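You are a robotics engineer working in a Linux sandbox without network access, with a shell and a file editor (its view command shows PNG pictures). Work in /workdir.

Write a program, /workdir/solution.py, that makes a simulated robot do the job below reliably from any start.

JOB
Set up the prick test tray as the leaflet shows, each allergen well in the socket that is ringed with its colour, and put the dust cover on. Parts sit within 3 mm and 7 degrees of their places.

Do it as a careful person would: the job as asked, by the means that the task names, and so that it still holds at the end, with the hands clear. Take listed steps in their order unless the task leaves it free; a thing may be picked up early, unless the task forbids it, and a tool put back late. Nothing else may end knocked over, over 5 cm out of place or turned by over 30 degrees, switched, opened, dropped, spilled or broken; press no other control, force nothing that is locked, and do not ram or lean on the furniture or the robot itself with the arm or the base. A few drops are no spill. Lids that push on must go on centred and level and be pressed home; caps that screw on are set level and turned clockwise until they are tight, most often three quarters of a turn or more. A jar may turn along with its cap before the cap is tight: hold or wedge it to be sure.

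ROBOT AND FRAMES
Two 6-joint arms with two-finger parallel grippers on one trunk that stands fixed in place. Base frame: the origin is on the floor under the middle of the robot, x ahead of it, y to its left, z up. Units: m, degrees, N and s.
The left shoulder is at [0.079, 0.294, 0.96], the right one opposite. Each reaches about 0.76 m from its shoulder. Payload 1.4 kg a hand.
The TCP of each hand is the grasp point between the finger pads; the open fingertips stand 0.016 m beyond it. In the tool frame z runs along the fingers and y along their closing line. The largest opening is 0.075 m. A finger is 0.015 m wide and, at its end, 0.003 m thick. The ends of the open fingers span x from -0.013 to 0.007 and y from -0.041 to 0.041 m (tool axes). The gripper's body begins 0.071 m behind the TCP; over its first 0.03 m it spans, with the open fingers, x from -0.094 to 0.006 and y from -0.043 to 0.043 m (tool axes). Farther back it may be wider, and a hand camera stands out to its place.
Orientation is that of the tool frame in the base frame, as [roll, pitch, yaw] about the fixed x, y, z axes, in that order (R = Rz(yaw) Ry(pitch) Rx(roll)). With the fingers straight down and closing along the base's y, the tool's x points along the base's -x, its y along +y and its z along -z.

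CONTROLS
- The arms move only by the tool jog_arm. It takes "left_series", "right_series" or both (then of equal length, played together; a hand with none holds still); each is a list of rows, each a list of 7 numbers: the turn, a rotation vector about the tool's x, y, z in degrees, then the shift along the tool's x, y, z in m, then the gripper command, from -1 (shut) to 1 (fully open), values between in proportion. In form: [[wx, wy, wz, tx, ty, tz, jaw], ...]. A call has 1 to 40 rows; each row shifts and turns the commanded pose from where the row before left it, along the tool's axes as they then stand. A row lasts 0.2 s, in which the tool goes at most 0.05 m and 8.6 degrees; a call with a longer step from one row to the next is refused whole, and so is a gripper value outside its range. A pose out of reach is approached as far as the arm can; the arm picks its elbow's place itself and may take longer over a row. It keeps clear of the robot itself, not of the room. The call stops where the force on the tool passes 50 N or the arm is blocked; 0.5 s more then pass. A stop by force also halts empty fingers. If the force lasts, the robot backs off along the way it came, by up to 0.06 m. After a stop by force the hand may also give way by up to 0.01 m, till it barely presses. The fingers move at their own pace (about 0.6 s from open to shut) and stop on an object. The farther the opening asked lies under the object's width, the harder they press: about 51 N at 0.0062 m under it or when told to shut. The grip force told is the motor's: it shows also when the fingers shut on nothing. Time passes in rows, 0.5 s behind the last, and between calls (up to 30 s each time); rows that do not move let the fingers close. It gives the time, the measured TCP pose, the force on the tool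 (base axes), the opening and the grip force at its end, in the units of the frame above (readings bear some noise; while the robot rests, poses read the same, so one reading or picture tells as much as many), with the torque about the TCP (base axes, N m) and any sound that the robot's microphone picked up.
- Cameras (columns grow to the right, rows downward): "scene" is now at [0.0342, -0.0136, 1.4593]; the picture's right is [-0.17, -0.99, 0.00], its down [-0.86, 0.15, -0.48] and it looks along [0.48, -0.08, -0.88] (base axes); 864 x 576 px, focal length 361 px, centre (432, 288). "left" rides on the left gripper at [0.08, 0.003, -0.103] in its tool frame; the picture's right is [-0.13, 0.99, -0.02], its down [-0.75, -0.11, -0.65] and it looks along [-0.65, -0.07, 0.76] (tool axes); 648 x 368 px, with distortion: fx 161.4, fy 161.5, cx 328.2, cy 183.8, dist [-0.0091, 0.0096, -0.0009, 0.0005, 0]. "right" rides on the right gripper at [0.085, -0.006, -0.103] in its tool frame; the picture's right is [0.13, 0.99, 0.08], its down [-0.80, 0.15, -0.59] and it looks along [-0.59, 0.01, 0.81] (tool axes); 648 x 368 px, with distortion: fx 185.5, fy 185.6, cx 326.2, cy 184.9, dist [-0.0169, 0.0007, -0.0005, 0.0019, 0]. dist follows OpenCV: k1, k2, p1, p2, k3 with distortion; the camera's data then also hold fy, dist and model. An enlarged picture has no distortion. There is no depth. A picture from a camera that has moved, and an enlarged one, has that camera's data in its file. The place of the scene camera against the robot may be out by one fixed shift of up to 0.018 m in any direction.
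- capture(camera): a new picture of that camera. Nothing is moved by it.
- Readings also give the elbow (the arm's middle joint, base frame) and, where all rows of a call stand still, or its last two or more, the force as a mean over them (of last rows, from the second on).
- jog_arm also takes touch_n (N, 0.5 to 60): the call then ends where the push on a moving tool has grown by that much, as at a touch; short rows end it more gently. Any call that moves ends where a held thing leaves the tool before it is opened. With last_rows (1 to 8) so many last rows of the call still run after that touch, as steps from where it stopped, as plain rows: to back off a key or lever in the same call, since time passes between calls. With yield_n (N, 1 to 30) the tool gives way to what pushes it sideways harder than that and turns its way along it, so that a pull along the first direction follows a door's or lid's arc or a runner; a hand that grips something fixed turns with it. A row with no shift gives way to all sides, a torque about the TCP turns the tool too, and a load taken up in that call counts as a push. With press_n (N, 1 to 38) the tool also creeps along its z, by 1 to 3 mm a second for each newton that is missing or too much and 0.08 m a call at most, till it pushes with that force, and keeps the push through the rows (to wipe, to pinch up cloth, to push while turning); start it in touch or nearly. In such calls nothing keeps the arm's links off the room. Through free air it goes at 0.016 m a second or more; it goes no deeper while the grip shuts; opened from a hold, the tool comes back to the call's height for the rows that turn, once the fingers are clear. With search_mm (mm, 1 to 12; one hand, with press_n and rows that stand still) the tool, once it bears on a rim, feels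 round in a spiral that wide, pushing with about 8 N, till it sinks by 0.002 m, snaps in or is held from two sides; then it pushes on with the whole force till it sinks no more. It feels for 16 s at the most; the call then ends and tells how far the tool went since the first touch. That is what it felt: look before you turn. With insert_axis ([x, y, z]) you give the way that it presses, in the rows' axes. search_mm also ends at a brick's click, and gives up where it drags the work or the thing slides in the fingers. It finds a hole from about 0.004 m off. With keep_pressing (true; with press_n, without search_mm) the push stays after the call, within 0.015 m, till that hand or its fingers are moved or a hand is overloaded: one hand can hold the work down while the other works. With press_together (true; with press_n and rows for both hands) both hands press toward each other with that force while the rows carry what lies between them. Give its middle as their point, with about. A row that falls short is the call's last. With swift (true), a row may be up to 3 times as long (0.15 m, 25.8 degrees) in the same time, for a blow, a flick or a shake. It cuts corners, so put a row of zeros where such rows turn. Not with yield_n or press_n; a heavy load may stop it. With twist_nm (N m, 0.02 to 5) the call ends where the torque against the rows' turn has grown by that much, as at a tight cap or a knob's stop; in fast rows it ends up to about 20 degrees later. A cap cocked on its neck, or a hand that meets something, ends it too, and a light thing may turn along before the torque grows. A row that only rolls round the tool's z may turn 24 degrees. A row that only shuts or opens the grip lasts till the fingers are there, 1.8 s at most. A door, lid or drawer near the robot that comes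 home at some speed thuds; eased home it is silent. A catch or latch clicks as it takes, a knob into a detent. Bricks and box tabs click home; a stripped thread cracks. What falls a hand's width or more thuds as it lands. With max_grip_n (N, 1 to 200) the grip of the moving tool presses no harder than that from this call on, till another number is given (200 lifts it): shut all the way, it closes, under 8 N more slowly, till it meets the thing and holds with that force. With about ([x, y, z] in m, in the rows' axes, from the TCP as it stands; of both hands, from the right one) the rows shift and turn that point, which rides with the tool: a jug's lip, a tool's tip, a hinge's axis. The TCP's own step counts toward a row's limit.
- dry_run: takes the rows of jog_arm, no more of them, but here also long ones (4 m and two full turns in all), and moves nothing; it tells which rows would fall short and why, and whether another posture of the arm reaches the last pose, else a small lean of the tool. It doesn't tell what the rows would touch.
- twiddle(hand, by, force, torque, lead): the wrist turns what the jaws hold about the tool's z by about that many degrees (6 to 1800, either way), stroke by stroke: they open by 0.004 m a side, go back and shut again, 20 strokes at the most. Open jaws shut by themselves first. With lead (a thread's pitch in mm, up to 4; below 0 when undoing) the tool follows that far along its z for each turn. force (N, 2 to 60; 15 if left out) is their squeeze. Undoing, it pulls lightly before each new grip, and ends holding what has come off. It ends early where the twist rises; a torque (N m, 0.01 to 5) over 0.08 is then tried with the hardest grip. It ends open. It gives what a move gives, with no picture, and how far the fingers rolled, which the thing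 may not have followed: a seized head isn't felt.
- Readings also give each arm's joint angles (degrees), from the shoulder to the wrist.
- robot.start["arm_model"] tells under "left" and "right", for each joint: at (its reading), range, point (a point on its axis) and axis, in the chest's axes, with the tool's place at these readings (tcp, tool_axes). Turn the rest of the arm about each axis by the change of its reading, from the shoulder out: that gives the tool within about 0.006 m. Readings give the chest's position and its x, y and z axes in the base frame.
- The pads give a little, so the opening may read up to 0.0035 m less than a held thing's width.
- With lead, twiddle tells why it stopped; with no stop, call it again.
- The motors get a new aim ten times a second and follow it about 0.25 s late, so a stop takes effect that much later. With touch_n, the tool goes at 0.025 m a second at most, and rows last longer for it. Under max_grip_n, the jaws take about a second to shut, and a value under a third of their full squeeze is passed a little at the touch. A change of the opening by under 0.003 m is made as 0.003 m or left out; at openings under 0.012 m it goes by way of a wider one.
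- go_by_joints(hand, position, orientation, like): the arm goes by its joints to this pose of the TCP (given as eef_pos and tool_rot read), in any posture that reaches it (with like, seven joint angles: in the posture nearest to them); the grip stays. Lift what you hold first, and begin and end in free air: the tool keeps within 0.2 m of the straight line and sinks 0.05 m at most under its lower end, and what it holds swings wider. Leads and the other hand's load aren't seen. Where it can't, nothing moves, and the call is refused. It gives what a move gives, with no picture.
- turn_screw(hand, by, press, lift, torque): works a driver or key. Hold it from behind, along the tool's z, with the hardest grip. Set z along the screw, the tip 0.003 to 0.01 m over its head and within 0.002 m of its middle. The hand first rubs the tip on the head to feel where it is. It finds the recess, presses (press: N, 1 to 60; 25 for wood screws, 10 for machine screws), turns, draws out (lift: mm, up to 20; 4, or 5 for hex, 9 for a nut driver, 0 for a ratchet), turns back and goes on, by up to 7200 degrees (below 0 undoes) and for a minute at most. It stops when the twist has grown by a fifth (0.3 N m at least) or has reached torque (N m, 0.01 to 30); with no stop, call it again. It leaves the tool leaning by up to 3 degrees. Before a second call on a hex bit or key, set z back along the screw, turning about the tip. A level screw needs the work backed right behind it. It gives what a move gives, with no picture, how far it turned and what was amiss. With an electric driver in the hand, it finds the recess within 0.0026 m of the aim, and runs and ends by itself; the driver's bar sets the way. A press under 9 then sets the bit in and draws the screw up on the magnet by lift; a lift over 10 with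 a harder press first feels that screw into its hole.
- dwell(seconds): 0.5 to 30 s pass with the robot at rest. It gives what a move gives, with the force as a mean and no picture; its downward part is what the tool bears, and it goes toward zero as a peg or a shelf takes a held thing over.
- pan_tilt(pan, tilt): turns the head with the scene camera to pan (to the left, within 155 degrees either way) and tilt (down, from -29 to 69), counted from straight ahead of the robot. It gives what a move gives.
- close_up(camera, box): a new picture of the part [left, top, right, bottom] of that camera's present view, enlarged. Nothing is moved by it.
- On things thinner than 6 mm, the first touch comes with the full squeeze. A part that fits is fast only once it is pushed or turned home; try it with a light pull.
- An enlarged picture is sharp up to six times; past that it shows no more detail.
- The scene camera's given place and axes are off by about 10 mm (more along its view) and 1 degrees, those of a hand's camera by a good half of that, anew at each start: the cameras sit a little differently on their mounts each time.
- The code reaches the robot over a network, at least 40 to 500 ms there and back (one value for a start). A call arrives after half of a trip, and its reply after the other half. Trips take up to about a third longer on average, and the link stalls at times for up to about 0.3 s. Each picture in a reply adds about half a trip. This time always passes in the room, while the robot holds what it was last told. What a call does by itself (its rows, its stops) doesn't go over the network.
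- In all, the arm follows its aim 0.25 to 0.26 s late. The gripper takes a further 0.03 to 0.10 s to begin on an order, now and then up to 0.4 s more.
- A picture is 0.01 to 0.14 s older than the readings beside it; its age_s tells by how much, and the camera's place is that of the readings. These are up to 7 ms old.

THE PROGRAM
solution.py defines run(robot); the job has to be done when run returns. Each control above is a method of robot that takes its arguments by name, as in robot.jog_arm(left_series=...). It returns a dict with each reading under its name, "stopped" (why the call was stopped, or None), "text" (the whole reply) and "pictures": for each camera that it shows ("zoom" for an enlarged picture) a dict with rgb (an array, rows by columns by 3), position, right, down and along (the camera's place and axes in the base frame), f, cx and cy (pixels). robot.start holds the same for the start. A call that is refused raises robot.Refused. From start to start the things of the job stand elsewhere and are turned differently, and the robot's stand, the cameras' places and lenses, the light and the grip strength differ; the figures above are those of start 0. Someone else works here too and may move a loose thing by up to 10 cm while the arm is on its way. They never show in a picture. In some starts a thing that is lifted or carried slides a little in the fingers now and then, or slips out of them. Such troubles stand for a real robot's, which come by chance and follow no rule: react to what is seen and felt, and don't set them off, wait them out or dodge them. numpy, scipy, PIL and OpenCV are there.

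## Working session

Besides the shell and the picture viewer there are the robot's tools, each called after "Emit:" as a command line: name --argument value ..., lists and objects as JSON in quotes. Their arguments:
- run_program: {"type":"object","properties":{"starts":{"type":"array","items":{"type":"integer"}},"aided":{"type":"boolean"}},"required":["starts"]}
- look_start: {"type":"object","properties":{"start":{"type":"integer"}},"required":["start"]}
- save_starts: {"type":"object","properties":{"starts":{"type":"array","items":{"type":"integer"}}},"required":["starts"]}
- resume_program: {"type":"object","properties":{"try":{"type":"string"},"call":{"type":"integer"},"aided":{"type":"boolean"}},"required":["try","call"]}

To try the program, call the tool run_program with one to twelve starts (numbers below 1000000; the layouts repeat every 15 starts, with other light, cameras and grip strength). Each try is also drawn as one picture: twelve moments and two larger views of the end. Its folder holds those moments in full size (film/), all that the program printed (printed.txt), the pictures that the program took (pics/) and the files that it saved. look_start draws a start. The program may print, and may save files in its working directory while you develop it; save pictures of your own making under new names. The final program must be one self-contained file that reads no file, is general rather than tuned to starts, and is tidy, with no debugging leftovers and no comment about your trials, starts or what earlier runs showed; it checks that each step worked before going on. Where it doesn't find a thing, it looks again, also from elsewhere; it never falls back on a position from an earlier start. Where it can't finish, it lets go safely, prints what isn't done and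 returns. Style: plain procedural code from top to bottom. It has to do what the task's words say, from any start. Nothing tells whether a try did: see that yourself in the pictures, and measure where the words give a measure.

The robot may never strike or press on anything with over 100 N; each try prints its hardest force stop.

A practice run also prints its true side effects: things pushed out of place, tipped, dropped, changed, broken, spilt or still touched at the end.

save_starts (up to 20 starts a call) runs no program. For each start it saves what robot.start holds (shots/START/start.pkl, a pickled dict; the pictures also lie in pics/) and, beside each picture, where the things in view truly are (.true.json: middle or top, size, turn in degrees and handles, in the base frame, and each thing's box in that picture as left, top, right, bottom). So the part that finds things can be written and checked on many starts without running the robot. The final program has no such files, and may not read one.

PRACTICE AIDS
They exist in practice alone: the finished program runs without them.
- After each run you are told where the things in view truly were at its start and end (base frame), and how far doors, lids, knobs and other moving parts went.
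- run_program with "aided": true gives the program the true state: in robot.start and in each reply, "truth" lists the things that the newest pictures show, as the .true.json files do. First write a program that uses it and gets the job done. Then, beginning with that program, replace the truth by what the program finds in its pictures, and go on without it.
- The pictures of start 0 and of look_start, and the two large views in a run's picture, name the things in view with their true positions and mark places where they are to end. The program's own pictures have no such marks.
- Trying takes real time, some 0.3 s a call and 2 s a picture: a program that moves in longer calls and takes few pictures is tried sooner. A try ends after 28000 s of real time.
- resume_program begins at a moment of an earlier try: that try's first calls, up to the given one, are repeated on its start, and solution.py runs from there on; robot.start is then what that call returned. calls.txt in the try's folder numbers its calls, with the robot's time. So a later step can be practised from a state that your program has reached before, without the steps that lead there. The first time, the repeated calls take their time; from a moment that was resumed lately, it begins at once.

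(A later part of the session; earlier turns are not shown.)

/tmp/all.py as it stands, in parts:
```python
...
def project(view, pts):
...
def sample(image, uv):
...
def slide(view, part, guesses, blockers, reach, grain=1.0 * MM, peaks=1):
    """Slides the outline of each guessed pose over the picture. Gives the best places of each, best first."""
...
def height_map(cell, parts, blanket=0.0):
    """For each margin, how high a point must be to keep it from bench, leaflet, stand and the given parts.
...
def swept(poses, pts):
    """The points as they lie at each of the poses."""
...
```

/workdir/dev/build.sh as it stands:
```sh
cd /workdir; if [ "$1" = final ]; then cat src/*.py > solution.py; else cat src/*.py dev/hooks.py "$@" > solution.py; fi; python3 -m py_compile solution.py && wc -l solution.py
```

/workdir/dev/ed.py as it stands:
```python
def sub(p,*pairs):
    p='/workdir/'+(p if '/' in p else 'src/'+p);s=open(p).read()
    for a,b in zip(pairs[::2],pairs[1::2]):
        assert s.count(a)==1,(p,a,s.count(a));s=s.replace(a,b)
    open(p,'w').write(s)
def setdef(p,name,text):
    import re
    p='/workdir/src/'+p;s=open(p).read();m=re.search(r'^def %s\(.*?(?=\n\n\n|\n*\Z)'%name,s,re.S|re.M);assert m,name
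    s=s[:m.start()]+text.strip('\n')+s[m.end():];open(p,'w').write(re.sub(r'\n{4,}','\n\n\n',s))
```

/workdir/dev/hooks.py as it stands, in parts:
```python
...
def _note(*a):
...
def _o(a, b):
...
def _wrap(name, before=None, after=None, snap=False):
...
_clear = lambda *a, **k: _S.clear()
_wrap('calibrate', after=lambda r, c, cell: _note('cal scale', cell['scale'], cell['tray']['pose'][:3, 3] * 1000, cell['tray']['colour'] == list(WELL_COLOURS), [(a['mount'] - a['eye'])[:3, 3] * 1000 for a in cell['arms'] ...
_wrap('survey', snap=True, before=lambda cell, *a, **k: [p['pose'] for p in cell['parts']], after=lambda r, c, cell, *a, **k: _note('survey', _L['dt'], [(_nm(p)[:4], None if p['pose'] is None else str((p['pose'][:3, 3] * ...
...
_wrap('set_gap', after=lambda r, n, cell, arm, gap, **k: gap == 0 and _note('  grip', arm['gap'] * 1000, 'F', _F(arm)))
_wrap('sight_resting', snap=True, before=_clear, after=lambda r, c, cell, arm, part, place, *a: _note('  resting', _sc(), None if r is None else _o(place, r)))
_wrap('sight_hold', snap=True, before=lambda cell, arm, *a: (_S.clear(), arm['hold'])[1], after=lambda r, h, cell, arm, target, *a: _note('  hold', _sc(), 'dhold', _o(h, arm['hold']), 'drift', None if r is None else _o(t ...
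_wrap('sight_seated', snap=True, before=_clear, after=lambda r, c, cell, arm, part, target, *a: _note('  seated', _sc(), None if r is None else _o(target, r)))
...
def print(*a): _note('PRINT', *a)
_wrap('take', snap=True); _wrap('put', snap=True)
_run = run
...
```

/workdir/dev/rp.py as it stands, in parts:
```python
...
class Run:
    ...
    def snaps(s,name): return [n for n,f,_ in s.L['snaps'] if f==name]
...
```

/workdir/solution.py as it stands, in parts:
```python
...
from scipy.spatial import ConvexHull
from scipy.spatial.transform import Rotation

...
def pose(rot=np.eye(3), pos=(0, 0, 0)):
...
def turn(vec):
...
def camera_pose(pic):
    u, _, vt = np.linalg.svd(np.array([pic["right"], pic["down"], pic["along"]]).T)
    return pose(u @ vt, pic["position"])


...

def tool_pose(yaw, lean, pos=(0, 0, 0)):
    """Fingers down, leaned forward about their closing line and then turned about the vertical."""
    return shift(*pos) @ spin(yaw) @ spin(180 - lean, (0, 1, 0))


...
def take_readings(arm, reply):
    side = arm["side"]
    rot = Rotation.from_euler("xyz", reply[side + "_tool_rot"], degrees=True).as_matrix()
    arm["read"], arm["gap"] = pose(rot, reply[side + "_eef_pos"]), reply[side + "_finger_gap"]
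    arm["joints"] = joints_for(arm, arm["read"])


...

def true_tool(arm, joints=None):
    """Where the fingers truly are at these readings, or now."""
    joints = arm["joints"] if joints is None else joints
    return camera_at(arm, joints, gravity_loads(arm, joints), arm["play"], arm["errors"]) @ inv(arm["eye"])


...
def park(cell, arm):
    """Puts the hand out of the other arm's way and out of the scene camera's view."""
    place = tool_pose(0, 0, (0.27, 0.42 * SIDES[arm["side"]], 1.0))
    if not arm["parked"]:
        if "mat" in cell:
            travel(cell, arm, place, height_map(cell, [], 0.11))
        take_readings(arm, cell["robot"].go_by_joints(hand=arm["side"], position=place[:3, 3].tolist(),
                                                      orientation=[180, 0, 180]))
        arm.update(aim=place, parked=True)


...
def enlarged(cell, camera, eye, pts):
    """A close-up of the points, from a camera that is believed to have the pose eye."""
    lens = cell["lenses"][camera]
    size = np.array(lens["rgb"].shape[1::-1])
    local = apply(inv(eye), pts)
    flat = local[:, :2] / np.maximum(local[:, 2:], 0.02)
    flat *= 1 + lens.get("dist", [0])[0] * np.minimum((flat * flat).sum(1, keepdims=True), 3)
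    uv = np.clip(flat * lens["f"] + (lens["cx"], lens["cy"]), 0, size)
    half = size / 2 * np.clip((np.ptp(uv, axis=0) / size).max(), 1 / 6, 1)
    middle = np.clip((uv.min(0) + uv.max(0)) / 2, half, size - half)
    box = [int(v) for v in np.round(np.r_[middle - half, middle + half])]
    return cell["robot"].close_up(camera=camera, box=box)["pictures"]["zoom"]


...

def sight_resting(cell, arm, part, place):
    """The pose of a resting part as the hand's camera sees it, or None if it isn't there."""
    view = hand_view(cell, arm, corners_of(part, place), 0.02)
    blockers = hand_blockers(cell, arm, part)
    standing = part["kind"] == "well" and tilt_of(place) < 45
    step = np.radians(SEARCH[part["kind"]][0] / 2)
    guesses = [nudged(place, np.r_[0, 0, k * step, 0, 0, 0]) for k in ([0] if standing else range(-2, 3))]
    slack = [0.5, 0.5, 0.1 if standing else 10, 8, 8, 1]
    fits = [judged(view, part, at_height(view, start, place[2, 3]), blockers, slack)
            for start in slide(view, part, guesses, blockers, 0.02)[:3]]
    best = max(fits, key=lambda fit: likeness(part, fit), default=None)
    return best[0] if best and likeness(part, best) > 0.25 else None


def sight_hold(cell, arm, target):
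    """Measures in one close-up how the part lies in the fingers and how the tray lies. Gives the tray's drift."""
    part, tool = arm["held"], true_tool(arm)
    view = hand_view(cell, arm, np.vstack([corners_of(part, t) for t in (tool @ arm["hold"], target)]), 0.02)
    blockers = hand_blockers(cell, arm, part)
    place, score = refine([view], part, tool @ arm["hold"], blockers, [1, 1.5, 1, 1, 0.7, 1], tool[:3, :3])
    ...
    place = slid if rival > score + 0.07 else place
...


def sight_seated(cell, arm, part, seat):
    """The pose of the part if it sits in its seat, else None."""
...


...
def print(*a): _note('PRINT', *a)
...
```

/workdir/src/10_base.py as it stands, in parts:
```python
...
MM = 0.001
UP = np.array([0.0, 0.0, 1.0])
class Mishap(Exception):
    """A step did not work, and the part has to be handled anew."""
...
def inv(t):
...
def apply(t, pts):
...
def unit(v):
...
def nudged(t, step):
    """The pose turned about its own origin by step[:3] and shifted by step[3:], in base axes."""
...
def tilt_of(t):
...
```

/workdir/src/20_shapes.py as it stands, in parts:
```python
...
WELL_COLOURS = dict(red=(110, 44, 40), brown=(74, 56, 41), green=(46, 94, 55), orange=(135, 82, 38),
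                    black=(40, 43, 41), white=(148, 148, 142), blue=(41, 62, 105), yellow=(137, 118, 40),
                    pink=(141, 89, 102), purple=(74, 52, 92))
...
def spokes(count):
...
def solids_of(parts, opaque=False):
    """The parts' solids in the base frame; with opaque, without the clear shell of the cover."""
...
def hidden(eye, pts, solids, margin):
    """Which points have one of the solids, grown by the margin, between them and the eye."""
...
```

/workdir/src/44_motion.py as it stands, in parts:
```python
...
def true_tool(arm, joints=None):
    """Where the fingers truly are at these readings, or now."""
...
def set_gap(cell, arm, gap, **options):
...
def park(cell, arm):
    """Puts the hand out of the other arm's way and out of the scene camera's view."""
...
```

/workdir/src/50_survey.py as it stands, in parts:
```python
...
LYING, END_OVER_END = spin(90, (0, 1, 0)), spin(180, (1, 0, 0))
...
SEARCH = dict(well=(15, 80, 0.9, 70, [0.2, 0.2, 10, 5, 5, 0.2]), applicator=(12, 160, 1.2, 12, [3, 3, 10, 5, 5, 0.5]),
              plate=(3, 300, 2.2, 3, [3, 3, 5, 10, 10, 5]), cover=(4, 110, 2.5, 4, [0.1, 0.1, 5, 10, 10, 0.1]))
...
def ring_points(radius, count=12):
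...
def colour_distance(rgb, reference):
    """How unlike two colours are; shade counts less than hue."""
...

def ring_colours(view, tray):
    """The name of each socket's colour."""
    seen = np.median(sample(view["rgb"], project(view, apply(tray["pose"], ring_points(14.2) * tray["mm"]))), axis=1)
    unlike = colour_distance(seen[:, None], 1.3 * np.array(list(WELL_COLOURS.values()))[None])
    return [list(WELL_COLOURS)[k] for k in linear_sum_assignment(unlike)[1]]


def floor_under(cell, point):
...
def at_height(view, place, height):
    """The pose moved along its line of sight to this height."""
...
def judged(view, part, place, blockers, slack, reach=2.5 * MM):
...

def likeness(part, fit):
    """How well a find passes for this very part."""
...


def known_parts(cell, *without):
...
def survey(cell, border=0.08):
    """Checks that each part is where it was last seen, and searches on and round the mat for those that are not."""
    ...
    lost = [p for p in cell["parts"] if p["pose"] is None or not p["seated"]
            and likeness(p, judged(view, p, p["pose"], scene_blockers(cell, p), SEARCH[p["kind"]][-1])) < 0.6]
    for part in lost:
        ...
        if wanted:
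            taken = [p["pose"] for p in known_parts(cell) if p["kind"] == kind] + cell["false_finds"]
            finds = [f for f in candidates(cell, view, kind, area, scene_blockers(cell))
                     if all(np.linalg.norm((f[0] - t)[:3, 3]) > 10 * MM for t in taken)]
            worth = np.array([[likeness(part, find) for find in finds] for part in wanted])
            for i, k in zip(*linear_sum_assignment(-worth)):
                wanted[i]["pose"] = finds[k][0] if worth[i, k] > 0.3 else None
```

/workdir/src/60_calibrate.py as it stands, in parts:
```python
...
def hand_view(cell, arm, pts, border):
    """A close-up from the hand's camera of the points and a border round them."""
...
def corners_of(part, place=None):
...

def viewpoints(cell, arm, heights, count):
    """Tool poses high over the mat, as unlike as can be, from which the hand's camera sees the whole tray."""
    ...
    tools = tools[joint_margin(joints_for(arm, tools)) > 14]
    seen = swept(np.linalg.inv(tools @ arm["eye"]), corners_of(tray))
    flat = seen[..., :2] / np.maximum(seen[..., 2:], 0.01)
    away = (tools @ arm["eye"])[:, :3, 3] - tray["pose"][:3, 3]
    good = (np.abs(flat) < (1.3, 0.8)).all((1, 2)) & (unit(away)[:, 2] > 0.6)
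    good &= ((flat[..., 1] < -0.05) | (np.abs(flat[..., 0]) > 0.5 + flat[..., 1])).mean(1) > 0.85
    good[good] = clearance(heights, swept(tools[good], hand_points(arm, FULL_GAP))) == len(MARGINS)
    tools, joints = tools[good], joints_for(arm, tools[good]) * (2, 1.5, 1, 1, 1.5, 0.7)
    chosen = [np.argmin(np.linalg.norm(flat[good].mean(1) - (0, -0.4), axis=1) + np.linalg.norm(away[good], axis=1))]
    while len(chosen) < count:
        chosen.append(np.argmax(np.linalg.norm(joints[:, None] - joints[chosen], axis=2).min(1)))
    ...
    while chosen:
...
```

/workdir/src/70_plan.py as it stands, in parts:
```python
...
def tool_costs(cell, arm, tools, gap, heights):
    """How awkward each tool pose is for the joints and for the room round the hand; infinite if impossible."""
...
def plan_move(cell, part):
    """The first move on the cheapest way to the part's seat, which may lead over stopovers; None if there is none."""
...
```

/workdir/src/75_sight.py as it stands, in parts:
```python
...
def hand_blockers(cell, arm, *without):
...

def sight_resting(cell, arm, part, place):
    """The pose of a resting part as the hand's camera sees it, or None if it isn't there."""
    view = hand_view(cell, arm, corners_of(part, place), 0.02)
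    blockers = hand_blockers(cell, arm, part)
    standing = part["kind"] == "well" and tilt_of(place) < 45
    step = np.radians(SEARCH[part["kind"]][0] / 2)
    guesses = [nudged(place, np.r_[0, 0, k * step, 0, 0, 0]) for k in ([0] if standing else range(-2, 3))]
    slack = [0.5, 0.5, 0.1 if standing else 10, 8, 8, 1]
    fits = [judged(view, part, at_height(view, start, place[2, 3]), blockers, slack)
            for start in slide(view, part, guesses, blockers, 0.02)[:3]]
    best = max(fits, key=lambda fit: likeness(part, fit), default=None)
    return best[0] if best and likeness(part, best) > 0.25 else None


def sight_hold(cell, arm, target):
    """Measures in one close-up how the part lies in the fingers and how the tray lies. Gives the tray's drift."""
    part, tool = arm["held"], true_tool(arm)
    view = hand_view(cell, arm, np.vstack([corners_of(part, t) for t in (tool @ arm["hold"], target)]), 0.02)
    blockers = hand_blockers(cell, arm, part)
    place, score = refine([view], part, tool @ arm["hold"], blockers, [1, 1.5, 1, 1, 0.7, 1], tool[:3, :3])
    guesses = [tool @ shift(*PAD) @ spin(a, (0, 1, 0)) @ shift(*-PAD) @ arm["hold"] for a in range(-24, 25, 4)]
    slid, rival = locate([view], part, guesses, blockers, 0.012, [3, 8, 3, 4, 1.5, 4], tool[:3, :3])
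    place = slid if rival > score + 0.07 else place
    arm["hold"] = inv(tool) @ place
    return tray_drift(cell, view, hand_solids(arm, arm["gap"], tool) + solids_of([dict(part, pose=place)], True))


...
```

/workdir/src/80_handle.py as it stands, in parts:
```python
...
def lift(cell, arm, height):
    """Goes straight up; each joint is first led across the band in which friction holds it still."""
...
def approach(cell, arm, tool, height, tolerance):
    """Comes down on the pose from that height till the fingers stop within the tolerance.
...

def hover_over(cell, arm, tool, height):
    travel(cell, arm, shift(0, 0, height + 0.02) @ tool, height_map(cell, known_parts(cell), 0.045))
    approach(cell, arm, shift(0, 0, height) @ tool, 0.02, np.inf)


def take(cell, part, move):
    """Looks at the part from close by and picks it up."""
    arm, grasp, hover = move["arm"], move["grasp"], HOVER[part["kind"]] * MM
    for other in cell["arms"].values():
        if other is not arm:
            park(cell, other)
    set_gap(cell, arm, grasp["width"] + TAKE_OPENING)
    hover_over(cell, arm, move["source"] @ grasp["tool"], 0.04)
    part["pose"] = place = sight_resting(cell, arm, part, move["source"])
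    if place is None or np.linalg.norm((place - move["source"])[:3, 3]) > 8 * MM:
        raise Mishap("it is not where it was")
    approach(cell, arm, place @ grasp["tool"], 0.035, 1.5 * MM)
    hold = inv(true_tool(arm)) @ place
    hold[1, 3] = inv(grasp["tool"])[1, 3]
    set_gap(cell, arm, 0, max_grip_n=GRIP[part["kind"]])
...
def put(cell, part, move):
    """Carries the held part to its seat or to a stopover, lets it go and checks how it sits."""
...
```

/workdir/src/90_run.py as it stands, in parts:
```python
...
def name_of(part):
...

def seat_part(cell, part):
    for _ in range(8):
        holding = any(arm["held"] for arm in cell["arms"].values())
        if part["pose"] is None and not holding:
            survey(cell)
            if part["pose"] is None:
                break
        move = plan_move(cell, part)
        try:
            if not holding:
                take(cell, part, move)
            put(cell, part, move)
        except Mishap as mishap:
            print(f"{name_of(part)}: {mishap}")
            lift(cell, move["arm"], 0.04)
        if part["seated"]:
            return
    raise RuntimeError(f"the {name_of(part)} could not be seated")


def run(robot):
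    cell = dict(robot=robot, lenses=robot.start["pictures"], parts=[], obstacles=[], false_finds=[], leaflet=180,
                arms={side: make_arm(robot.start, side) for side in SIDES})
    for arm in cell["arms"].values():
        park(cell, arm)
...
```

Emit:
run_program --starts '[2,8,9,12,1,4]' --aided true

```text
start 2: the program ran to its end; ended at 88 s after 56 calls; force stops 0; side effects: none; picture: runs/015_start2/film.png
truly, at the start (base frame, m): allergen well middle [0.26, 0.299, 0.765], turned 144.0 degrees; allergen well middle [0.368, 0.259, 0.773], turned -112.0 degrees; allergen well middle [0.49, 0.202, 0.773], turned 15.0 degrees; allergen well middle [0.564, 0.076, 0.773], turned 172.0 degrees; allergen well middle [0.425, 0.262, 0.773], turned 37.0 degrees; allergen well middle [0.543, 0.175, 0.773], turned 13.0 degrees; allergen well middle [0.269, -0.073, 0.773], turned -18.0 degrees; allergen well middle [0.533, 0.258, 0.773], turned 173.0 degrees; allergen well middle [0.3, 0.287, 0.773], turned -138.0 degrees; allergen well middle [0.343, 0.138, 0.773], turned 25.0 degrees; guide plate middle [0.352, 0.01, 0.78], turned 91.0 degrees; twin applicator middle [0.347, -0.145, 0.782], turned 177.0 degrees; twin applicator middle [0.382, -0.147, 0.782], turned 177.0 degrees; twin applicator middle [0.418, -0.149, 0.782], turned 177.0 degrees; twin applicator middle [0.453, -0.15, 0.782], turned -1.0 degrees; twin applicator middle [0.489, -0.152, 0.782], turned 177.0 degrees
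truly, at the end (base frame, m): allergen well middle [0.26, 0.299, 0.765], turned 144.0 degrees; allergen well middle [0.368, 0.259, 0.773], turned -112.0 degrees; allergen well middle [0.49, 0.202, 0.773], turned 15.0 degrees; allergen well middle [0.564, 0.076, 0.773], turned 172.0 degrees; allergen well middle [0.425, 0.262, 0.773], turned 37.0 degrees; allergen well middle [0.543, 0.175, 0.773], turned 13.0 degrees; allergen well middle [0.269, -0.073, 0.773], turned -18.0 degrees; allergen well middle [0.533, 0.258, 0.773], turned 173.0 degrees; allergen well middle [0.3, 0.287, 0.773], turned -138.0 degrees; allergen well middle [0.343, 0.138, 0.773], turned 25.0 degrees; guide plate middle [0.352, 0.01, 0.78], turned 91.0 degrees; twin applicator middle [0.347, -0.145, 0.782], turned 177.0 degrees; twin applicator middle [0.382, -0.147, 0.782], turned 177.0 degrees; twin applicator middle [0.418, -0.149, 0.782], turned 177.0 degrees; twin applicator middle [0.453, -0.15, 0.782], turned -1.0 degrees; twin applicator middle [0.489, -0.152, 0.782], turned 177.0 degrees
168, in make_part
    spacing = dict(tray=8, plate=5, applicator=2, cover=3, rack=6, mat=14)[kind]
              ~~~~~~~~~~~~~~~~~~~~~~~~~~~~~~~~~~~~~~~~~~~~~~~~~~~~~~~~~~~~^^^^^^
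KeyError: 'spacers'

[] calls 56 real 107 cpu 27

start 8: the program ran to its end; ended at 92 s after 56 calls; force stops 0; side effects: none; picture: runs/015_start8/film.png
truly, at the start (base frame, m): allergen well middle [0.265, 0.182, 0.751], turned 51.0 degrees; allergen well middle [0.472, 0.443, 0.759], turned 24.0 degrees; allergen well middle [0.254, 0.417, 0.759], turned 105.0 degrees; allergen well middle [0.481, 0.337, 0.759], turned 54.0 degrees; allergen well middle [0.284, 0.112, 0.751], turned -86.0 degrees; allergen well middle [0.408, 0.343, 0.759], turned 105.0 degrees; allergen well middle [0.355, 0.358, 0.759], turned -39.0 degrees; allergen well middle [0.256, 0.308, 0.759], turned 0.0 degrees; allergen well middle [0.449, 0.385, 0.759], turned 59.0 degrees; allergen well middle [0.27, 0.267, 0.759], turned 19.0 degrees; guide plate middle [0.36, 0.181, 0.766], turned -77.0 degrees; twin applicator middle [0.417, 0.025, 0.768], turned -165.0 degrees; twin applicator middle [0.452, 0.034, 0.768], turned -165.0 degrees; twin applicator middle [0.486, 0.043, 0.768], turned -165.0 degrees; twin applicator middle [0.52, 0.053, 0.768], turned -165.0 degrees; twin applicator middle [0.555, 0.062, 0.768], turned -165.0 degrees
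truly, at the end (base frame, m): allergen well middle [0.265, 0.182, 0.751], turned 51.0 degrees; allergen well middle [0.472, 0.443, 0.759], turned 24.0 degrees; allergen well middle [0.254, 0.417, 0.759], turned 105.0 degrees; allergen well middle [0.481, 0.337, 0.759], turned 54.0 degrees; allergen well middle [0.284, 0.112, 0.751], turned -86.0 degrees; allergen well middle [0.408, 0.343, 0.759], turned 105.0 degrees; allergen well middle [0.355, 0.358, 0.759], turned -39.0 degrees; allergen well middle [0.256, 0.308, 0.759], turned 0.0 degrees; allergen well middle [0.449, 0.385, 0.759], turned 59.0 degrees; allergen well middle [0.27, 0.267, 0.759], turned 19.0 degrees; guide plate middle [0.36, 0.181, 0.766], turned -77.0 degrees; twin applicator middle [0.417, 0.025, 0.768], turned -165.0 degrees; twin applicator middle [0.452, 0.034, 0.768], turned -165.0 degrees; twin applicator middle [0.486, 0.043, 0.768], turned -165.0 degrees; twin applicator middle [0.52, 0.053, 0.768], turned -165.0 degrees; twin applicator middle [0.555, 0.062, 0.768], turned -165.0 degrees
168, in make_part
    spacing = dict(tray=8, plate=5, applicator=2, cover=3, rack=6, mat=14)[kind]
              ~~~~~~~~~~~~~~~~~~~~~~~~~~~~~~~~~~~~~~~~~~~~~~~~~~~~~~~~~~~~^^^^^^
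KeyError: 'spacers'

[] calls 56 real 117 cpu 32

start 9: the program ran to its end; ended at 78 s after 58 calls; force stops 0; side effects: none; picture: runs/015_start9/film.png
truly, at the start (base frame, m): allergen well middle [0.539, 0.08, 0.765], turned -172.0 degrees; allergen well middle [0.654, 0.157, 0.765], turned -44.0 degrees; allergen well middle [0.326, 0.174, 0.757], turned 53.0 degrees; allergen well middle [0.347, 0.13, 0.765], turned -90.0 degrees; allergen well middle [0.428, 0.04, 0.765], turned 116.0 degrees; allergen well middle [0.613, 0.029, 0.765], turned 26.0 degrees; allergen well middle [0.424, 0.101, 0.765], turned -16.0 degrees; allergen well middle [0.586, 0.048, 0.765], turned 156.0 degrees; allergen well middle [0.352, -0.06, 0.765], turned -79.0 degrees; allergen well middle [0.395, 0.149, 0.765], turned 34.0 degrees; guide plate middle [0.416, -0.124, 0.772], turned -79.0 degrees; twin applicator middle [0.441, -0.257, 0.774], turned -179.0 degrees; twin applicator middle [0.475, -0.256, 0.774], turned -179.0 degrees; twin applicator middle [0.51, -0.255, 0.774], turned -179.0 degrees; twin applicator middle [0.545, -0.255, 0.774], turned -179.0 degrees; twin applicator middle [0.58, -0.254, 0.774], turned -179.0 degrees
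truly, at the end (base frame, m): allergen well middle [0.539, 0.08, 0.765], turned -172.0 degrees; allergen well middle [0.654, 0.157, 0.765], turned -44.0 degrees; allergen well middle [0.326, 0.174, 0.757], turned 53.0 degrees; allergen well middle [0.347, 0.13, 0.765], turned -90.0 degrees; allergen well middle [0.428, 0.04, 0.765], turned 116.0 degrees; allergen well middle [0.613, 0.029, 0.765], turned 26.0 degrees; allergen well middle [0.424, 0.101, 0.765], turned -16.0 degrees; allergen well middle [0.586, 0.048, 0.765], turned 156.0 degrees; allergen well middle [0.352, -0.06, 0.765], turned -79.0 degrees; allergen well middle [0.395, 0.149, 0.765], turned 34.0 degrees; guide plate middle [0.416, -0.124, 0.772], turned -79.0 degrees; twin applicator middle [0.441, -0.257, 0.774], turned -179.0 degrees; twin applicator middle [0.475, -0.256, 0.774], turned -179.0 degrees; twin applicator middle [0.51, -0.255, 0.774], turned -179.0 degrees; twin applicator middle [0.545, -0.255, 0.774], turned -179.0 degrees; twin applicator middle [0.58, -0.254, 0.774], turned -179.0 degrees
168, in make_part
    spacing = dict(tray=8, plate=5, applicator=2, cover=3, rack=6, mat=14)[kind]
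              ~~~~~~~~~~~~~~~~~~~~~~~~~~~~~~~~~~~~~~~~~~~~~~~~~~~~~~~~~~~~^^^^^^
KeyError: 'spacers'

[] calls 58 real 106 cpu 28

start 12: the program ran to its end; ended at 88 s after 56 calls; force stops 0; side effects: none; picture: runs/015_start12/film.png
truly, at the start (base frame, m): allergen well middle [0.536, 0.26, 0.774], turned 28.0 degrees; allergen well middle [0.342, 0.241, 0.774], turned 136.0 degrees; allergen well middle [0.53, 0.209, 0.774], turned -12.0 degrees; allergen well middle [0.281, 0.33, 0.766], turned 50.0 degrees; allergen well middle [0.271, 0.022, 0.766], turned -59.0 degrees; allergen well middle [0.602, 0.196, 0.774], turned 111.0 degrees; allergen well middle [0.578, 0.092, 0.774], turned -70.0 degrees; allergen well middle [0.312, 0.303, 0.774], turned -123.0 degrees; allergen well middle [0.584, 0.276, 0.774], turned -50.0 degrees; allergen well middle [0.285, -0.05, 0.774], turned -165.0 degrees; guide plate middle [0.357, 0.052, 0.781], turned 93.0 degrees; twin applicator middle [0.37, -0.089, 0.783], turned -2.0 degrees; twin applicator middle [0.404, -0.091, 0.783], turned 178.0 degrees; twin applicator middle [0.438, -0.092, 0.783], turned 178.0 degrees; twin applicator middle [0.473, -0.094, 0.783], turned 178.0 degrees; twin applicator middle [0.507, -0.095, 0.783], turned 178.0 degrees
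truly, at the end (base frame, m): allergen well middle [0.536, 0.26, 0.774], turned 28.0 degrees; allergen well middle [0.342, 0.241, 0.774], turned 136.0 degrees; allergen well middle [0.53, 0.209, 0.774], turned -12.0 degrees; allergen well middle [0.281, 0.33, 0.766], turned 50.0 degrees; allergen well middle [0.271, 0.022, 0.766], turned -59.0 degrees; allergen well middle [0.602, 0.196, 0.774], turned 111.0 degrees; allergen well middle [0.578, 0.092, 0.774], turned -70.0 degrees; allergen well middle [0.312, 0.303, 0.774], turned -123.0 degrees; allergen well middle [0.584, 0.276, 0.774], turned -50.0 degrees; allergen well middle [0.285, -0.05, 0.774], turned -165.0 degrees; guide plate middle [0.357, 0.052, 0.781], turned 93.0 degrees; twin applicator middle [0.37, -0.089, 0.783], turned -2.0 degrees; twin applicator middle [0.404, -0.091, 0.783], turned 178.0 degrees; twin applicator middle [0.438, -0.092, 0.783], turned 178.0 degrees; twin applicator middle [0.473, -0.094, 0.783], turned 178.0 degrees; twin applicator middle [0.507, -0.095, 0.783], turned 178.0 degrees
168, in make_part
    spacing = dict(tray=8, plate=5, applicator=2, cover=3, rack=6, mat=14)[kind]
              ~~~~~~~~~~~~~~~~~~~~~~~~~~~~~~~~~~~~~~~~~~~~~~~~~~~~~~~~~~~~^^^^^^
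KeyError: 'spacers'

[] calls 56 real 114 cpu 28

start 1: the program ran to its end; ended at 92 s after 57 calls; force stops 0; side effects: none; picture: runs/015_start1/film.png
truly, at the start (base frame, m): allergen well middle [0.308, 0.118, 0.764], turned -82.0 degrees; allergen well middle [0.626, 0.299, 0.747], turned 173.0 degrees; allergen well middle [0.606, 0.174, 0.764], turned -117.0 degrees; allergen well middle [0.291, 0.02, 0.756], turned 126.0 degrees; allergen well middle [0.55, 0.167, 0.764], turned 7.0 degrees; allergen well middle [0.288, 0.212, 0.756], turned -9.0 degrees; allergen well middle [0.504, 0.163, 0.764], turned 171.0 degrees; allergen well middle [0.599, 0.122, 0.763], turned -111.0 degrees; allergen well middle [0.491, 0.223, 0.764], turned 100.0 degrees; allergen well middle [0.619, -0.006, 0.763], turned 112.0 degrees; guide plate middle [0.366, -0.004, 0.77], turned 99.0 degrees; twin applicator middle [0.39, -0.152, 0.773], turned -3.0 degrees; twin applicator middle [0.426, -0.152, 0.773], turned -179.0 degrees; twin applicator middle [0.461, -0.153, 0.773], turned 179.0 degrees; twin applicator middle [0.497, -0.154, 0.773], turned 179.0 degrees; twin applicator middle [0.532, -0.154, 0.773], turned 179.0 degrees
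truly, at the end (base frame, m): allergen well middle [0.308, 0.118, 0.764], turned -82.0 degrees; allergen well middle [0.626, 0.299, 0.747], turned 173.0 degrees; allergen well middle [0.606, 0.174, 0.764], turned -117.0 degrees; allergen well middle [0.291, 0.02, 0.756], turned 126.0 degrees; allergen well middle [0.55, 0.167, 0.764], turned 7.0 degrees; allergen well middle [0.288, 0.212, 0.756], turned -9.0 degrees; allergen well middle [0.504, 0.163, 0.764], turned 171.0 degrees; allergen well middle [0.599, 0.122, 0.763], turned -111.0 degrees; allergen well middle [0.491, 0.223, 0.764], turned 100.0 degrees; allergen well middle [0.619, -0.006, 0.763], turned 112.0 degrees; guide plate middle [0.366, -0.004, 0.77], turned 99.0 degrees; twin applicator middle [0.39, -0.152, 0.773], turned -3.0 degrees; twin applicator middle [0.426, -0.152, 0.773], turned -179.0 degrees; twin applicator middle [0.461, -0.153, 0.773], turned 179.0 degrees; twin applicator middle [0.497, -0.154, 0.773], turned 179.0 degrees; twin applicator middle [0.532, -0.154, 0.773], turned 179.0 degrees
168, in make_part
    spacing = dict(tray=8, plate=5, applicator=2, cover=3, rack=6, mat=14)[kind]
              ~~~~~~~~~~~~~~~~~~~~~~~~~~~~~~~~~~~~~~~~~~~~~~~~~~~~~~~~~~~~^^^^^^
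KeyError: 'spacers'

[] calls 57 real 114 cpu 28

start 4: the program ran to its end; ended at 110 s after 59 calls; force stops 0; side effects: none; picture: runs/015_start4/film.png
truly, at the start (base frame, m): allergen well middle [0.491, 0.201, 0.769], turned 140.0 degrees; allergen well middle [0.328, 0.184, 0.769], turned 102.0 degrees; allergen well middle [0.307, 0.216, 0.769], turned -96.0 degrees; allergen well middle [0.306, 0.159, 0.769], turned -2.0 degrees; allergen well middle [0.561, 0.08, 0.769], turned -12.0 degrees; allergen well middle [0.219, 0.201, 0.753], turned 99.0 degrees; allergen well middle [0.535, 0.207, 0.769], turned 111.0 degrees; allergen well middle [0.24, 0.256, 0.761], turned 116.0 degrees; allergen well middle [0.443, 0.248, 0.769], turned 16.0 degrees; allergen well middle [0.538, 0.279, 0.769], turned -32.0 degrees; guide plate middle [0.372, -0.019, 0.775], turned 87.0 degrees; twin applicator middle [0.394, -0.154, 0.777], turned -171.0 degrees; twin applicator middle [0.427, -0.149, 0.777], turned -171.0 degrees; twin applicator middle [0.459, -0.144, 0.777], turned 9.0 degrees; twin applicator middle [0.492, -0.139, 0.777], turned -171.0 degrees; twin applicator middle [0.525, -0.134, 0.777], turned -171.0 degrees
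truly, at the end (base frame, m): allergen well middle [0.491, 0.201, 0.769], turned 140.0 degrees; allergen well middle [0.328, 0.184, 0.769], turned 102.0 degrees; allergen well middle [0.307, 0.216, 0.769], turned -96.0 degrees; allergen well middle [0.306, 0.159, 0.769], turned -2.0 degrees; allergen well middle [0.561, 0.08, 0.769], turned -12.0 degrees; allergen well middle [0.219, 0.201, 0.753], turned 99.0 degrees; allergen well middle [0.535, 0.207, 0.769], turned 111.0 degrees; allergen well middle [0.24, 0.256, 0.761], turned 116.0 degrees; allergen well middle [0.443, 0.248, 0.769], turned 16.0 degrees; allergen well middle [0.538, 0.279, 0.769], turned -32.0 degrees; guide plate middle [0.372, -0.019, 0.775], turned 87.0 degrees; twin applicator middle [0.394, -0.154, 0.777], turned -171.0 degrees; twin applicator middle [0.427, -0.149, 0.777], turned -171.0 degrees; twin applicator middle [0.459, -0.144, 0.777], turned 9.0 degrees; twin applicator middle [0.492, -0.139, 0.777], turned -171.0 degrees; twin applicator middle [0.525, -0.134, 0.777], turned -171.0 degrees
168, in make_part
    spacing = dict(tray=8, plate=5, applicator=2, cover=3, rack=6, mat=14)[kind]
              ~~~~~~~~~~~~~~~~~~~~~~~~~~~~~~~~~~~~~~~~~~~~~~~~~~~~~~~~~~~~^^^^^^
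KeyError: 'spacers'

[] calls 59 real 121 cpu 27
```

```bash
cd /workdir/dev && python3 - <<'EOF'
from ed import *
sub('20_shapes.py','rack=6, mat=14)[kind]','rack=6).get(kind, 14)')
EOF
cat > mock.py <<'EOF'
"""smoke test: mock.py RUN ; replays the recorded calibration+survey, then ideal arm with faked sight results"""
import sys,os,numpy as np
from rp import Run
R=Run(sys.argv[1]);os.makedirs('/tmp/mock',exist_ok=True);os.chdir('/tmp/mock')
G={};exec(compile(open('/workdir/solution.py').read(),'/workdir/solution.py','exec'),G);globals().update({k:v for k,v in G.items() if k in('pose','turn','tool_pose','Rotation','true_tool','inv')})
END=R.snaps('survey')[0]+6;rng=np.random.default_rng(int(sys.argv[2]) if len(sys.argv)>2 else 0);P=float(sys.argv[3]) if len(sys.argv)>3 else 0
class M:
    Refused=R.Refused;start=dict(R.L['start'],pictures=R.lenses);T={};gap=dict(left=.075,right=.075);w=0;n=0
    def rep(s):
        r=dict(stopped=None,text='',pictures={},clock=0)
        for k in('left','right'):
            T=s.T.get(k,np.eye(4));r.update({k+'_eef_pos':T[:3,3],k+'_tool_rot':Rotation.from_matrix(T[:3,:3]).as_euler('xyz',True),k+'_finger_gap':s.gap[k],k+'_force':[0,0,0]})
        return r
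    def __getattr__(s,name):
        def f(**k):
            s.n+=1
            if name=='go_by_joints': s.T[k['hand']]=tool_pose(0,0,k['position'])
            if name=='jog_arm':
                key=[x for x in k if x.endswith('series')][0];h=key[:-7];assert 1<=len(k[key])<=40
                for row in k[key]:
                    assert np.isfinite(row).all() and np.linalg.norm(row[:3])<8.6 and np.linalg.norm(row[3:6])<.05;s.T[h]=s.T[h]@pose(turn(np.radians(row[:3])),row[3:6])
                if rng.random()<P/5: s.w=0
                s.gap[h]=(row[6]+1)*.0375 if row[6]>-1 else s.w
            if s.n<=END and R.calls[s.n-1][0]==name: R.n=s.n-1;return getattr(R,name)(**k)
            if name=='close_up':
                s.k=getattr(M,'k',-1)+1;M.k=s.k;R.n=END-6+s.k%6 if k['camera']=='scene' else [i for i,c in enumerate(R.calls) if c[1].get('camera')==k['camera']][0];return R.close_up()
            return s.rep()
        return f
m=M()
def over(name,fn):
    f=G[name];G[name]=lambda *a,**k:fn(f,*a,**k)
def hold(f,cell,arm,*a,**k):
    h=arm['hold'];f(cell,arm,*a,**k);arm['hold']=h if rng.random()>P else G['spin'](10,(0,1,0))@h;return np.eye(4)
def tk(f,cell,part,move): m.w=move['grasp']['width']-.0008;return f(cell,part,move)
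over('sight_resting',lambda f,c,a,p,t,*r:(f(c,a,p,t,*r),t if rng.random()>P else None)[1]);over('sight_seated',lambda f,c,a,p,t:(f(c,a,p,t),t if rng.random()>P else None)[1]);over('sight_hold',hold);over('take',tk)
G['run'](m);print(''.join(l for l in open('log.txt') if '==' in l or 'Error' in l).replace('\n',' |').replace('  ',' ')[:1500])
EOF
sh build.sh; time python3 mock.py 015_start1
```

```text
1453 solution.py
[] calls 406 real 49 cpu 51
 57 == red left cost 1.6 -83/30>-84/30 w19 0.11 | 75 == brown left cost 32.6 93/10>45/10 w19 stopover t90 1.78 | 88 == brown left cost 12.8 45/-30>0/53 w19 stopover t7 1.70 | 101 == brown right cost 2.0 -47/40>60/40 w19 0.10 | 121 == green left cost 2.6 -71/40>24/40 w19 0.09 | 141 == orange right cost 2.1 35/30>48/30 w19 0.16 | 161 == black left cost 4.3 0/40>-72/40 w19 0.10 | 181 == white right cost 2.1 48/40>72/40 w19 0.10 | 201 == blue left cost 2.1 60/40>36/40 w19 0.10 | 221 == yellow left cost 2.4 0/30>36/30 w19 0.09 | 239 == pink left cost 2.1 0/40>24/40 w19 0.15 | 257 == purple left cost 6.2 -11/40>-84/40 w19 0.10 | 275 == plate left cost 1.7 10/20>0/20 w5 0.08 | 293 == applicator left cost 1.9 -2/30>-89/30 w23 0.09 | 311 == applicator left cost 2.5 1/40>-89/40 w23 0.15 | 329 == applicator right cost 2.0 0/40>90/40 w23 0.10 | 349 == applicator right cost 2.0 0/41>90/40 w23 0.15 | 367 == applicator right cost 2.1 0/31>90/30 w23 0.09 | 385 == cover right cost 3.5 -90/30>0/30 w43 0.13 |
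real	0m49.300s
user	0m49.541s
sys	0m1.336s
```

```bash
cd /workdir/dev && python3 - <<'EOF'
from ed import *
setdef('50_survey.py','ring_colours','''
def ring_colours(view, tray):
    """The name of each socket's colour, with the colour as seen, in the order of the sockets."""
    seen = np.median(sample(view["rgb"], project(view, apply(tray["pose"], ring_points(14.2) * tray["mm"]))), axis=1)
    unlike = colour_distance(seen[:, None], 1.3 * np.array(list(WELL_COLOURS.values()))[None])
    return {list(WELL_COLOURS)[k]: rgb for k, rgb in zip(linear_sum_assignment(unlike ** 2)[1], seen)}
''')
setdef('50_survey.py','likeness','''
def likeness(cell, part, fit):
    """How well a find passes for this very part. The more light falls on a well, the more it looks like its ring."""
    _, score, colour = fit
    if colour is None:
        return score
    shades = np.linspace(WELL_COLOURS[part["colour"]], cell["tray"]["colour"][part["colour"]], 5)
    return score + 0.1 - colour_distance(colour, shades).min()
''')
sub('50_survey.py','likeness(p, judged','likeness(cell, p, judged','likeness(part, find)','likeness(cell, part, find)',
' + cell["false_finds"]','',
'''            for i, k in zip(*linear''','''            worth -= [0.15 * sum(np.linalg.norm((f[0] - t)[:3, 3]) < 0.01 for t in cell["false_finds"]) for f in finds]
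            for i, k in zip(*linear''')
sub('75_sight.py','likeness(part, fit)','likeness(cell, part, fit)','likeness(part, best)','likeness(cell, part, best)')
sub('60_calibrate.py','def viewpoints(','''def sees(arm, tools, pts):
    """From which tool poses the points are in the hand camera's picture and clear of the fingers."""
    seen = swept(np.linalg.inv(tools @ arm["eye"]), pts)
    across, down = np.moveaxis(seen[..., :2] / np.maximum(seen[..., 2:], 0.01), -1, 0)
    clear = (down < -0.05) | (np.abs(across) > 0.5 + down)
    return ((np.abs(across) < 1.3) & (np.abs(down) < 0.8)).all(1) & (clear.mean(1) > 0.85)


def viewpoints(''',
'''    seen = swept(np.linalg.inv(tools @ arm["eye"]), corners_of(tray))
    flat = seen[..., :2] / np.maximum(seen[..., 2:], 0.01)
''','',
'''    good = (np.abs(flat) < (1.3, 0.8)).all((1, 2)) & (unit(away)[:, 2] > 0.6)
    good &= ((flat[..., 1] < -0.05) | (np.abs(flat[..., 0]) > 0.5 + flat[..., 1])).mean(1) > 0.85
''','''    good = sees(arm, tools, corners_of(tray)) & (unit(away)[:, 2] > 0.6)
''',
'''    chosen = [np.argmin(np.linalg.norm(flat[good].mean(1) - (0, -0.4), axis=1) + np.linalg.norm(away[good], axis=1))]
''','''    middles = (np.linalg.inv(tools @ arm["eye"]) @ tray["pose"])[:, :3, 3]
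    chosen = [np.argmin(np.linalg.norm(middles - (0, -0.09, 0.22), axis=1))]
''')
setdef('75_sight.py','sight_resting','''
def sight_resting(cell, arm, part, place):
    """Corrects the pose of a resting part by a close-up from the hand, and gives that view."""
    view = hand_view(cell, arm, corners_of(part, place), 0.02)
    blockers = hand_blockers(cell, arm, part)
    standing = part["kind"] == "well" and tilt_of(place) < 45
    step = np.radians(SEARCH[part["kind"]][0] / 2)
    guesses = [nudged(place, np.r_[0, 0, k * step, 0, 0, 0]) for k in ([0] if standing else range(-2, 3))]
    slack = [0.5, 0.5, 0.1 if standing else 10, 8, 8, 1]
    fits = [judged(view, part, at_height(view, start, place[2, 3]), blockers, slack)
            for start in slide(view, part, guesses, blockers, 0.02, peaks=2)[:4]]
    best = max(fits, key=lambda fit: likeness(cell, part, fit), default=None)
    if best is None or likeness(cell, part, best) < 0.3:
        part["pose"] = None
        cell["false_finds"].append(place)
        raise Mishap("it is not where it was seen")
    part["pose"] = best[0]
    return view


def shows_bore(view, part, place):
    """Whether the upper end of a well at this pose is open: then its rim and its middle differ in shade."""
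    rim, middle = (sample(view["rgb"], project(view, apply(place, (spokes(24) * r + 19 * UP) * part["mm"]))).sum(1)
                   for r in (6.9, 4.4))
    return np.percentile(np.abs(np.log((rim + 10) / (middle + 10))), 60) > 0.07
''')
sub('80_handle.py','''    for other in cell["arms"].values():
        if other is not arm:
            park(cell, other)
    set_gap(cell, arm, grasp''','''    set_gap(cell, arm, grasp''',
'''def hover_over(cell, arm, tool, height):
''','''def hover_over(cell, arm, tool, height):
    for other in cell["arms"].values():
        if other is not arm:
            park(cell, other)
''',
'''    part["pose"] = place = sight_resting(cell, arm, part, move["source"])
    if place is None or np.linalg.norm((place - move["source"])[:3, 3]) > 8 * MM:
        raise Mishap("it is not where it was")
    approach(cell, arm, place @ grasp["tool"], 0.035, 1.5 * MM)
    hold = inv(true_tool(arm)) @ place
''','''    sight_resting(cell, arm, part, move["source"])
    if np.linalg.norm((part["pose"] - move["source"])[:3, 3]) > 8 * MM:
        raise Mishap("it has moved")
    approach(cell, arm, part["pose"] @ grasp["tool"], 0.035, 1.5 * MM)
    hold = inv(true_tool(arm)) @ part["pose"]
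''','def take(','''def inspect(cell, part):
    """Takes a close look at a part that lies on its side. For a well, this shows which end is the open one."""
    place, rng = part["pose"], np.random.default_rng(len(cell["false_finds"]))
    draws = rng.uniform((-150, -15, -0.07, -0.07, 0.06), (150, 45, 0.07, 0.07, 0.13), (800, 5))
    tools = np.array([tool_pose(yaw, lean, place[:3, 3] + pos) for yaw, lean, *pos in draws])
    heights, others, options = height_map(cell, known_parts(cell), 0.045), solids_of(known_parts(cell, part)), []
    for arm in cell["arms"].values():
        good = tools[sees(arm, tools, corners_of(part))]
        for tool, cost in zip(good, tool_costs(cell, arm, good, arm["gap"], heights)):
            away = (tool @ arm["eye"] - place)[:3, 3]
            unseen = hidden(place[:3, 3] + away, corners_of(part), others, -MM).mean()
            options.append((cost + 20 * (unseen + np.linalg.norm(away)) - 8 * abs(unit(away) @ place[:3, 2]), arm, tool))
    cost, arm, tool = min(options, key=lambda option: option[0])
    if np.isinf(cost):
        raise RuntimeError(f"the {name_of(part)} is out of reach")
    hover_over(cell, arm, tool, 0)
    view = sight_resting(cell, arm, part, place)
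    if part["kind"] == "well":
        ends = sorted([part["pose"], part["pose"] @ END_OVER_END], key=lambda t: (inv(t) @ view["eye"])[2, 3])
        part["pose"] = ends[int(shows_bore(view, part, ends[1]))]
    part["doubtful"] = False


def take(''')
sub('50_survey.py','''                wanted[i]["pose"] = finds[k][0] if worth[i, k] > 0.3 else None
''','''                if worth[i, k] > 0.3:
                    wanted[i].update(pose=finds[k][0], doubtful=tilt_of(finds[k][0]) > 20)
''')
setdef('90_run.py','seat_part','''
def seat_part(cell, part):
    for _ in range(8):
        holding = any(arm["held"] for arm in cell["arms"].values())
        if part["pose"] is None and not holding:
            survey(cell)
            if part["pose"] is None:
                break
        try:
            if part["doubtful"]:
                inspect(cell, part)
            move = plan_move(cell, part)
            if not holding:
                take(cell, part, move)
            put(cell, part, move)
        except Mishap as mishap:
            print(f"{name_of(part)}: {mishap}")
            for arm in cell["arms"].values():
                if not arm["parked"]:
                    lift(cell, arm, 0.04)
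        if part["seated"]:
            return
    raise RuntimeError(f"the {name_of(part)} could not be seated")
''')
sub('dev/hooks.py',"None if r is None else _o(place, r)))\n_wrap('sight_hold'","_o(place, part['pose'])))\n_wrap('shows_bore', after=lambda r, c, *a: _note('  bore', r))\n_wrap('sight_hold'","cell['tray']['colour'] == list","list(cell['tray']['colour']) == list","_wrap('take', snap=True)","_wrap('inspect', snap=True); _wrap('take', snap=True)")
sub('dev/mock.py',"over('sight_resting',lambda f,c,a,p,t,*r:(f(c,a,p,t,*r),t if rng.random()>P else None)[1])","""def rest(f,c,a,p,t,*r):
    if rng.random()<P: return f(c,a,p,t,*r)
    p['pose']=t;return G['hand_view'](c,a,G['corners_of'](p),.02)
over('sight_resting',rest)""")
EOF
sh build.sh; python3 mock.py 015_start4 | cut -c1-900; python3 mock.py 015_start1 1 0.1 | cut -c1-300; grep -A12 Traceback /tmp/mock/log.txt | tail -5
```

```text
1504 solution.py
^^^^^^^^^^^^^^^^^^^^^^^^^^^^
ValueError: setting an array element with a sequence. The requested array has an inhomogeneous shape after 1 dimensions. The detected shape was (8,) + inhomogeneous part.

[] calls 54 real 6 cpu 7
ValueError: setting an array element with a sequence. The requested array has an inhomogeneous shape after 1 dimensions. The detected shape was (8,) + inhomogeneous part. |
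['brown well: it slipped out of the fingers', 'green well: it slipped out of the fingers', 'blue well: the fingers did not close on it', 'blue well: the fingers did not close on it', 'purple well: it slid in the fingers', 'purple well: it slipped out of the fingers', 'applicator: it is not where it 
 57 == red left cost 1.6 -83/30>-84/30 w19 0.14 | 78 == brown left cost 33.0 84/10>45/10 w19 stopover t90 2.12 | 91 == brown left cost 12.9 45/-30>0/53 w19 stopover t7 2.11 | 108 == brown right cost 2.3 59/40>72/40 w19 0.15 | 128 == green left cost 2.7 -71/40>24/40 w19 0.12 | 148 == green left cost 
```

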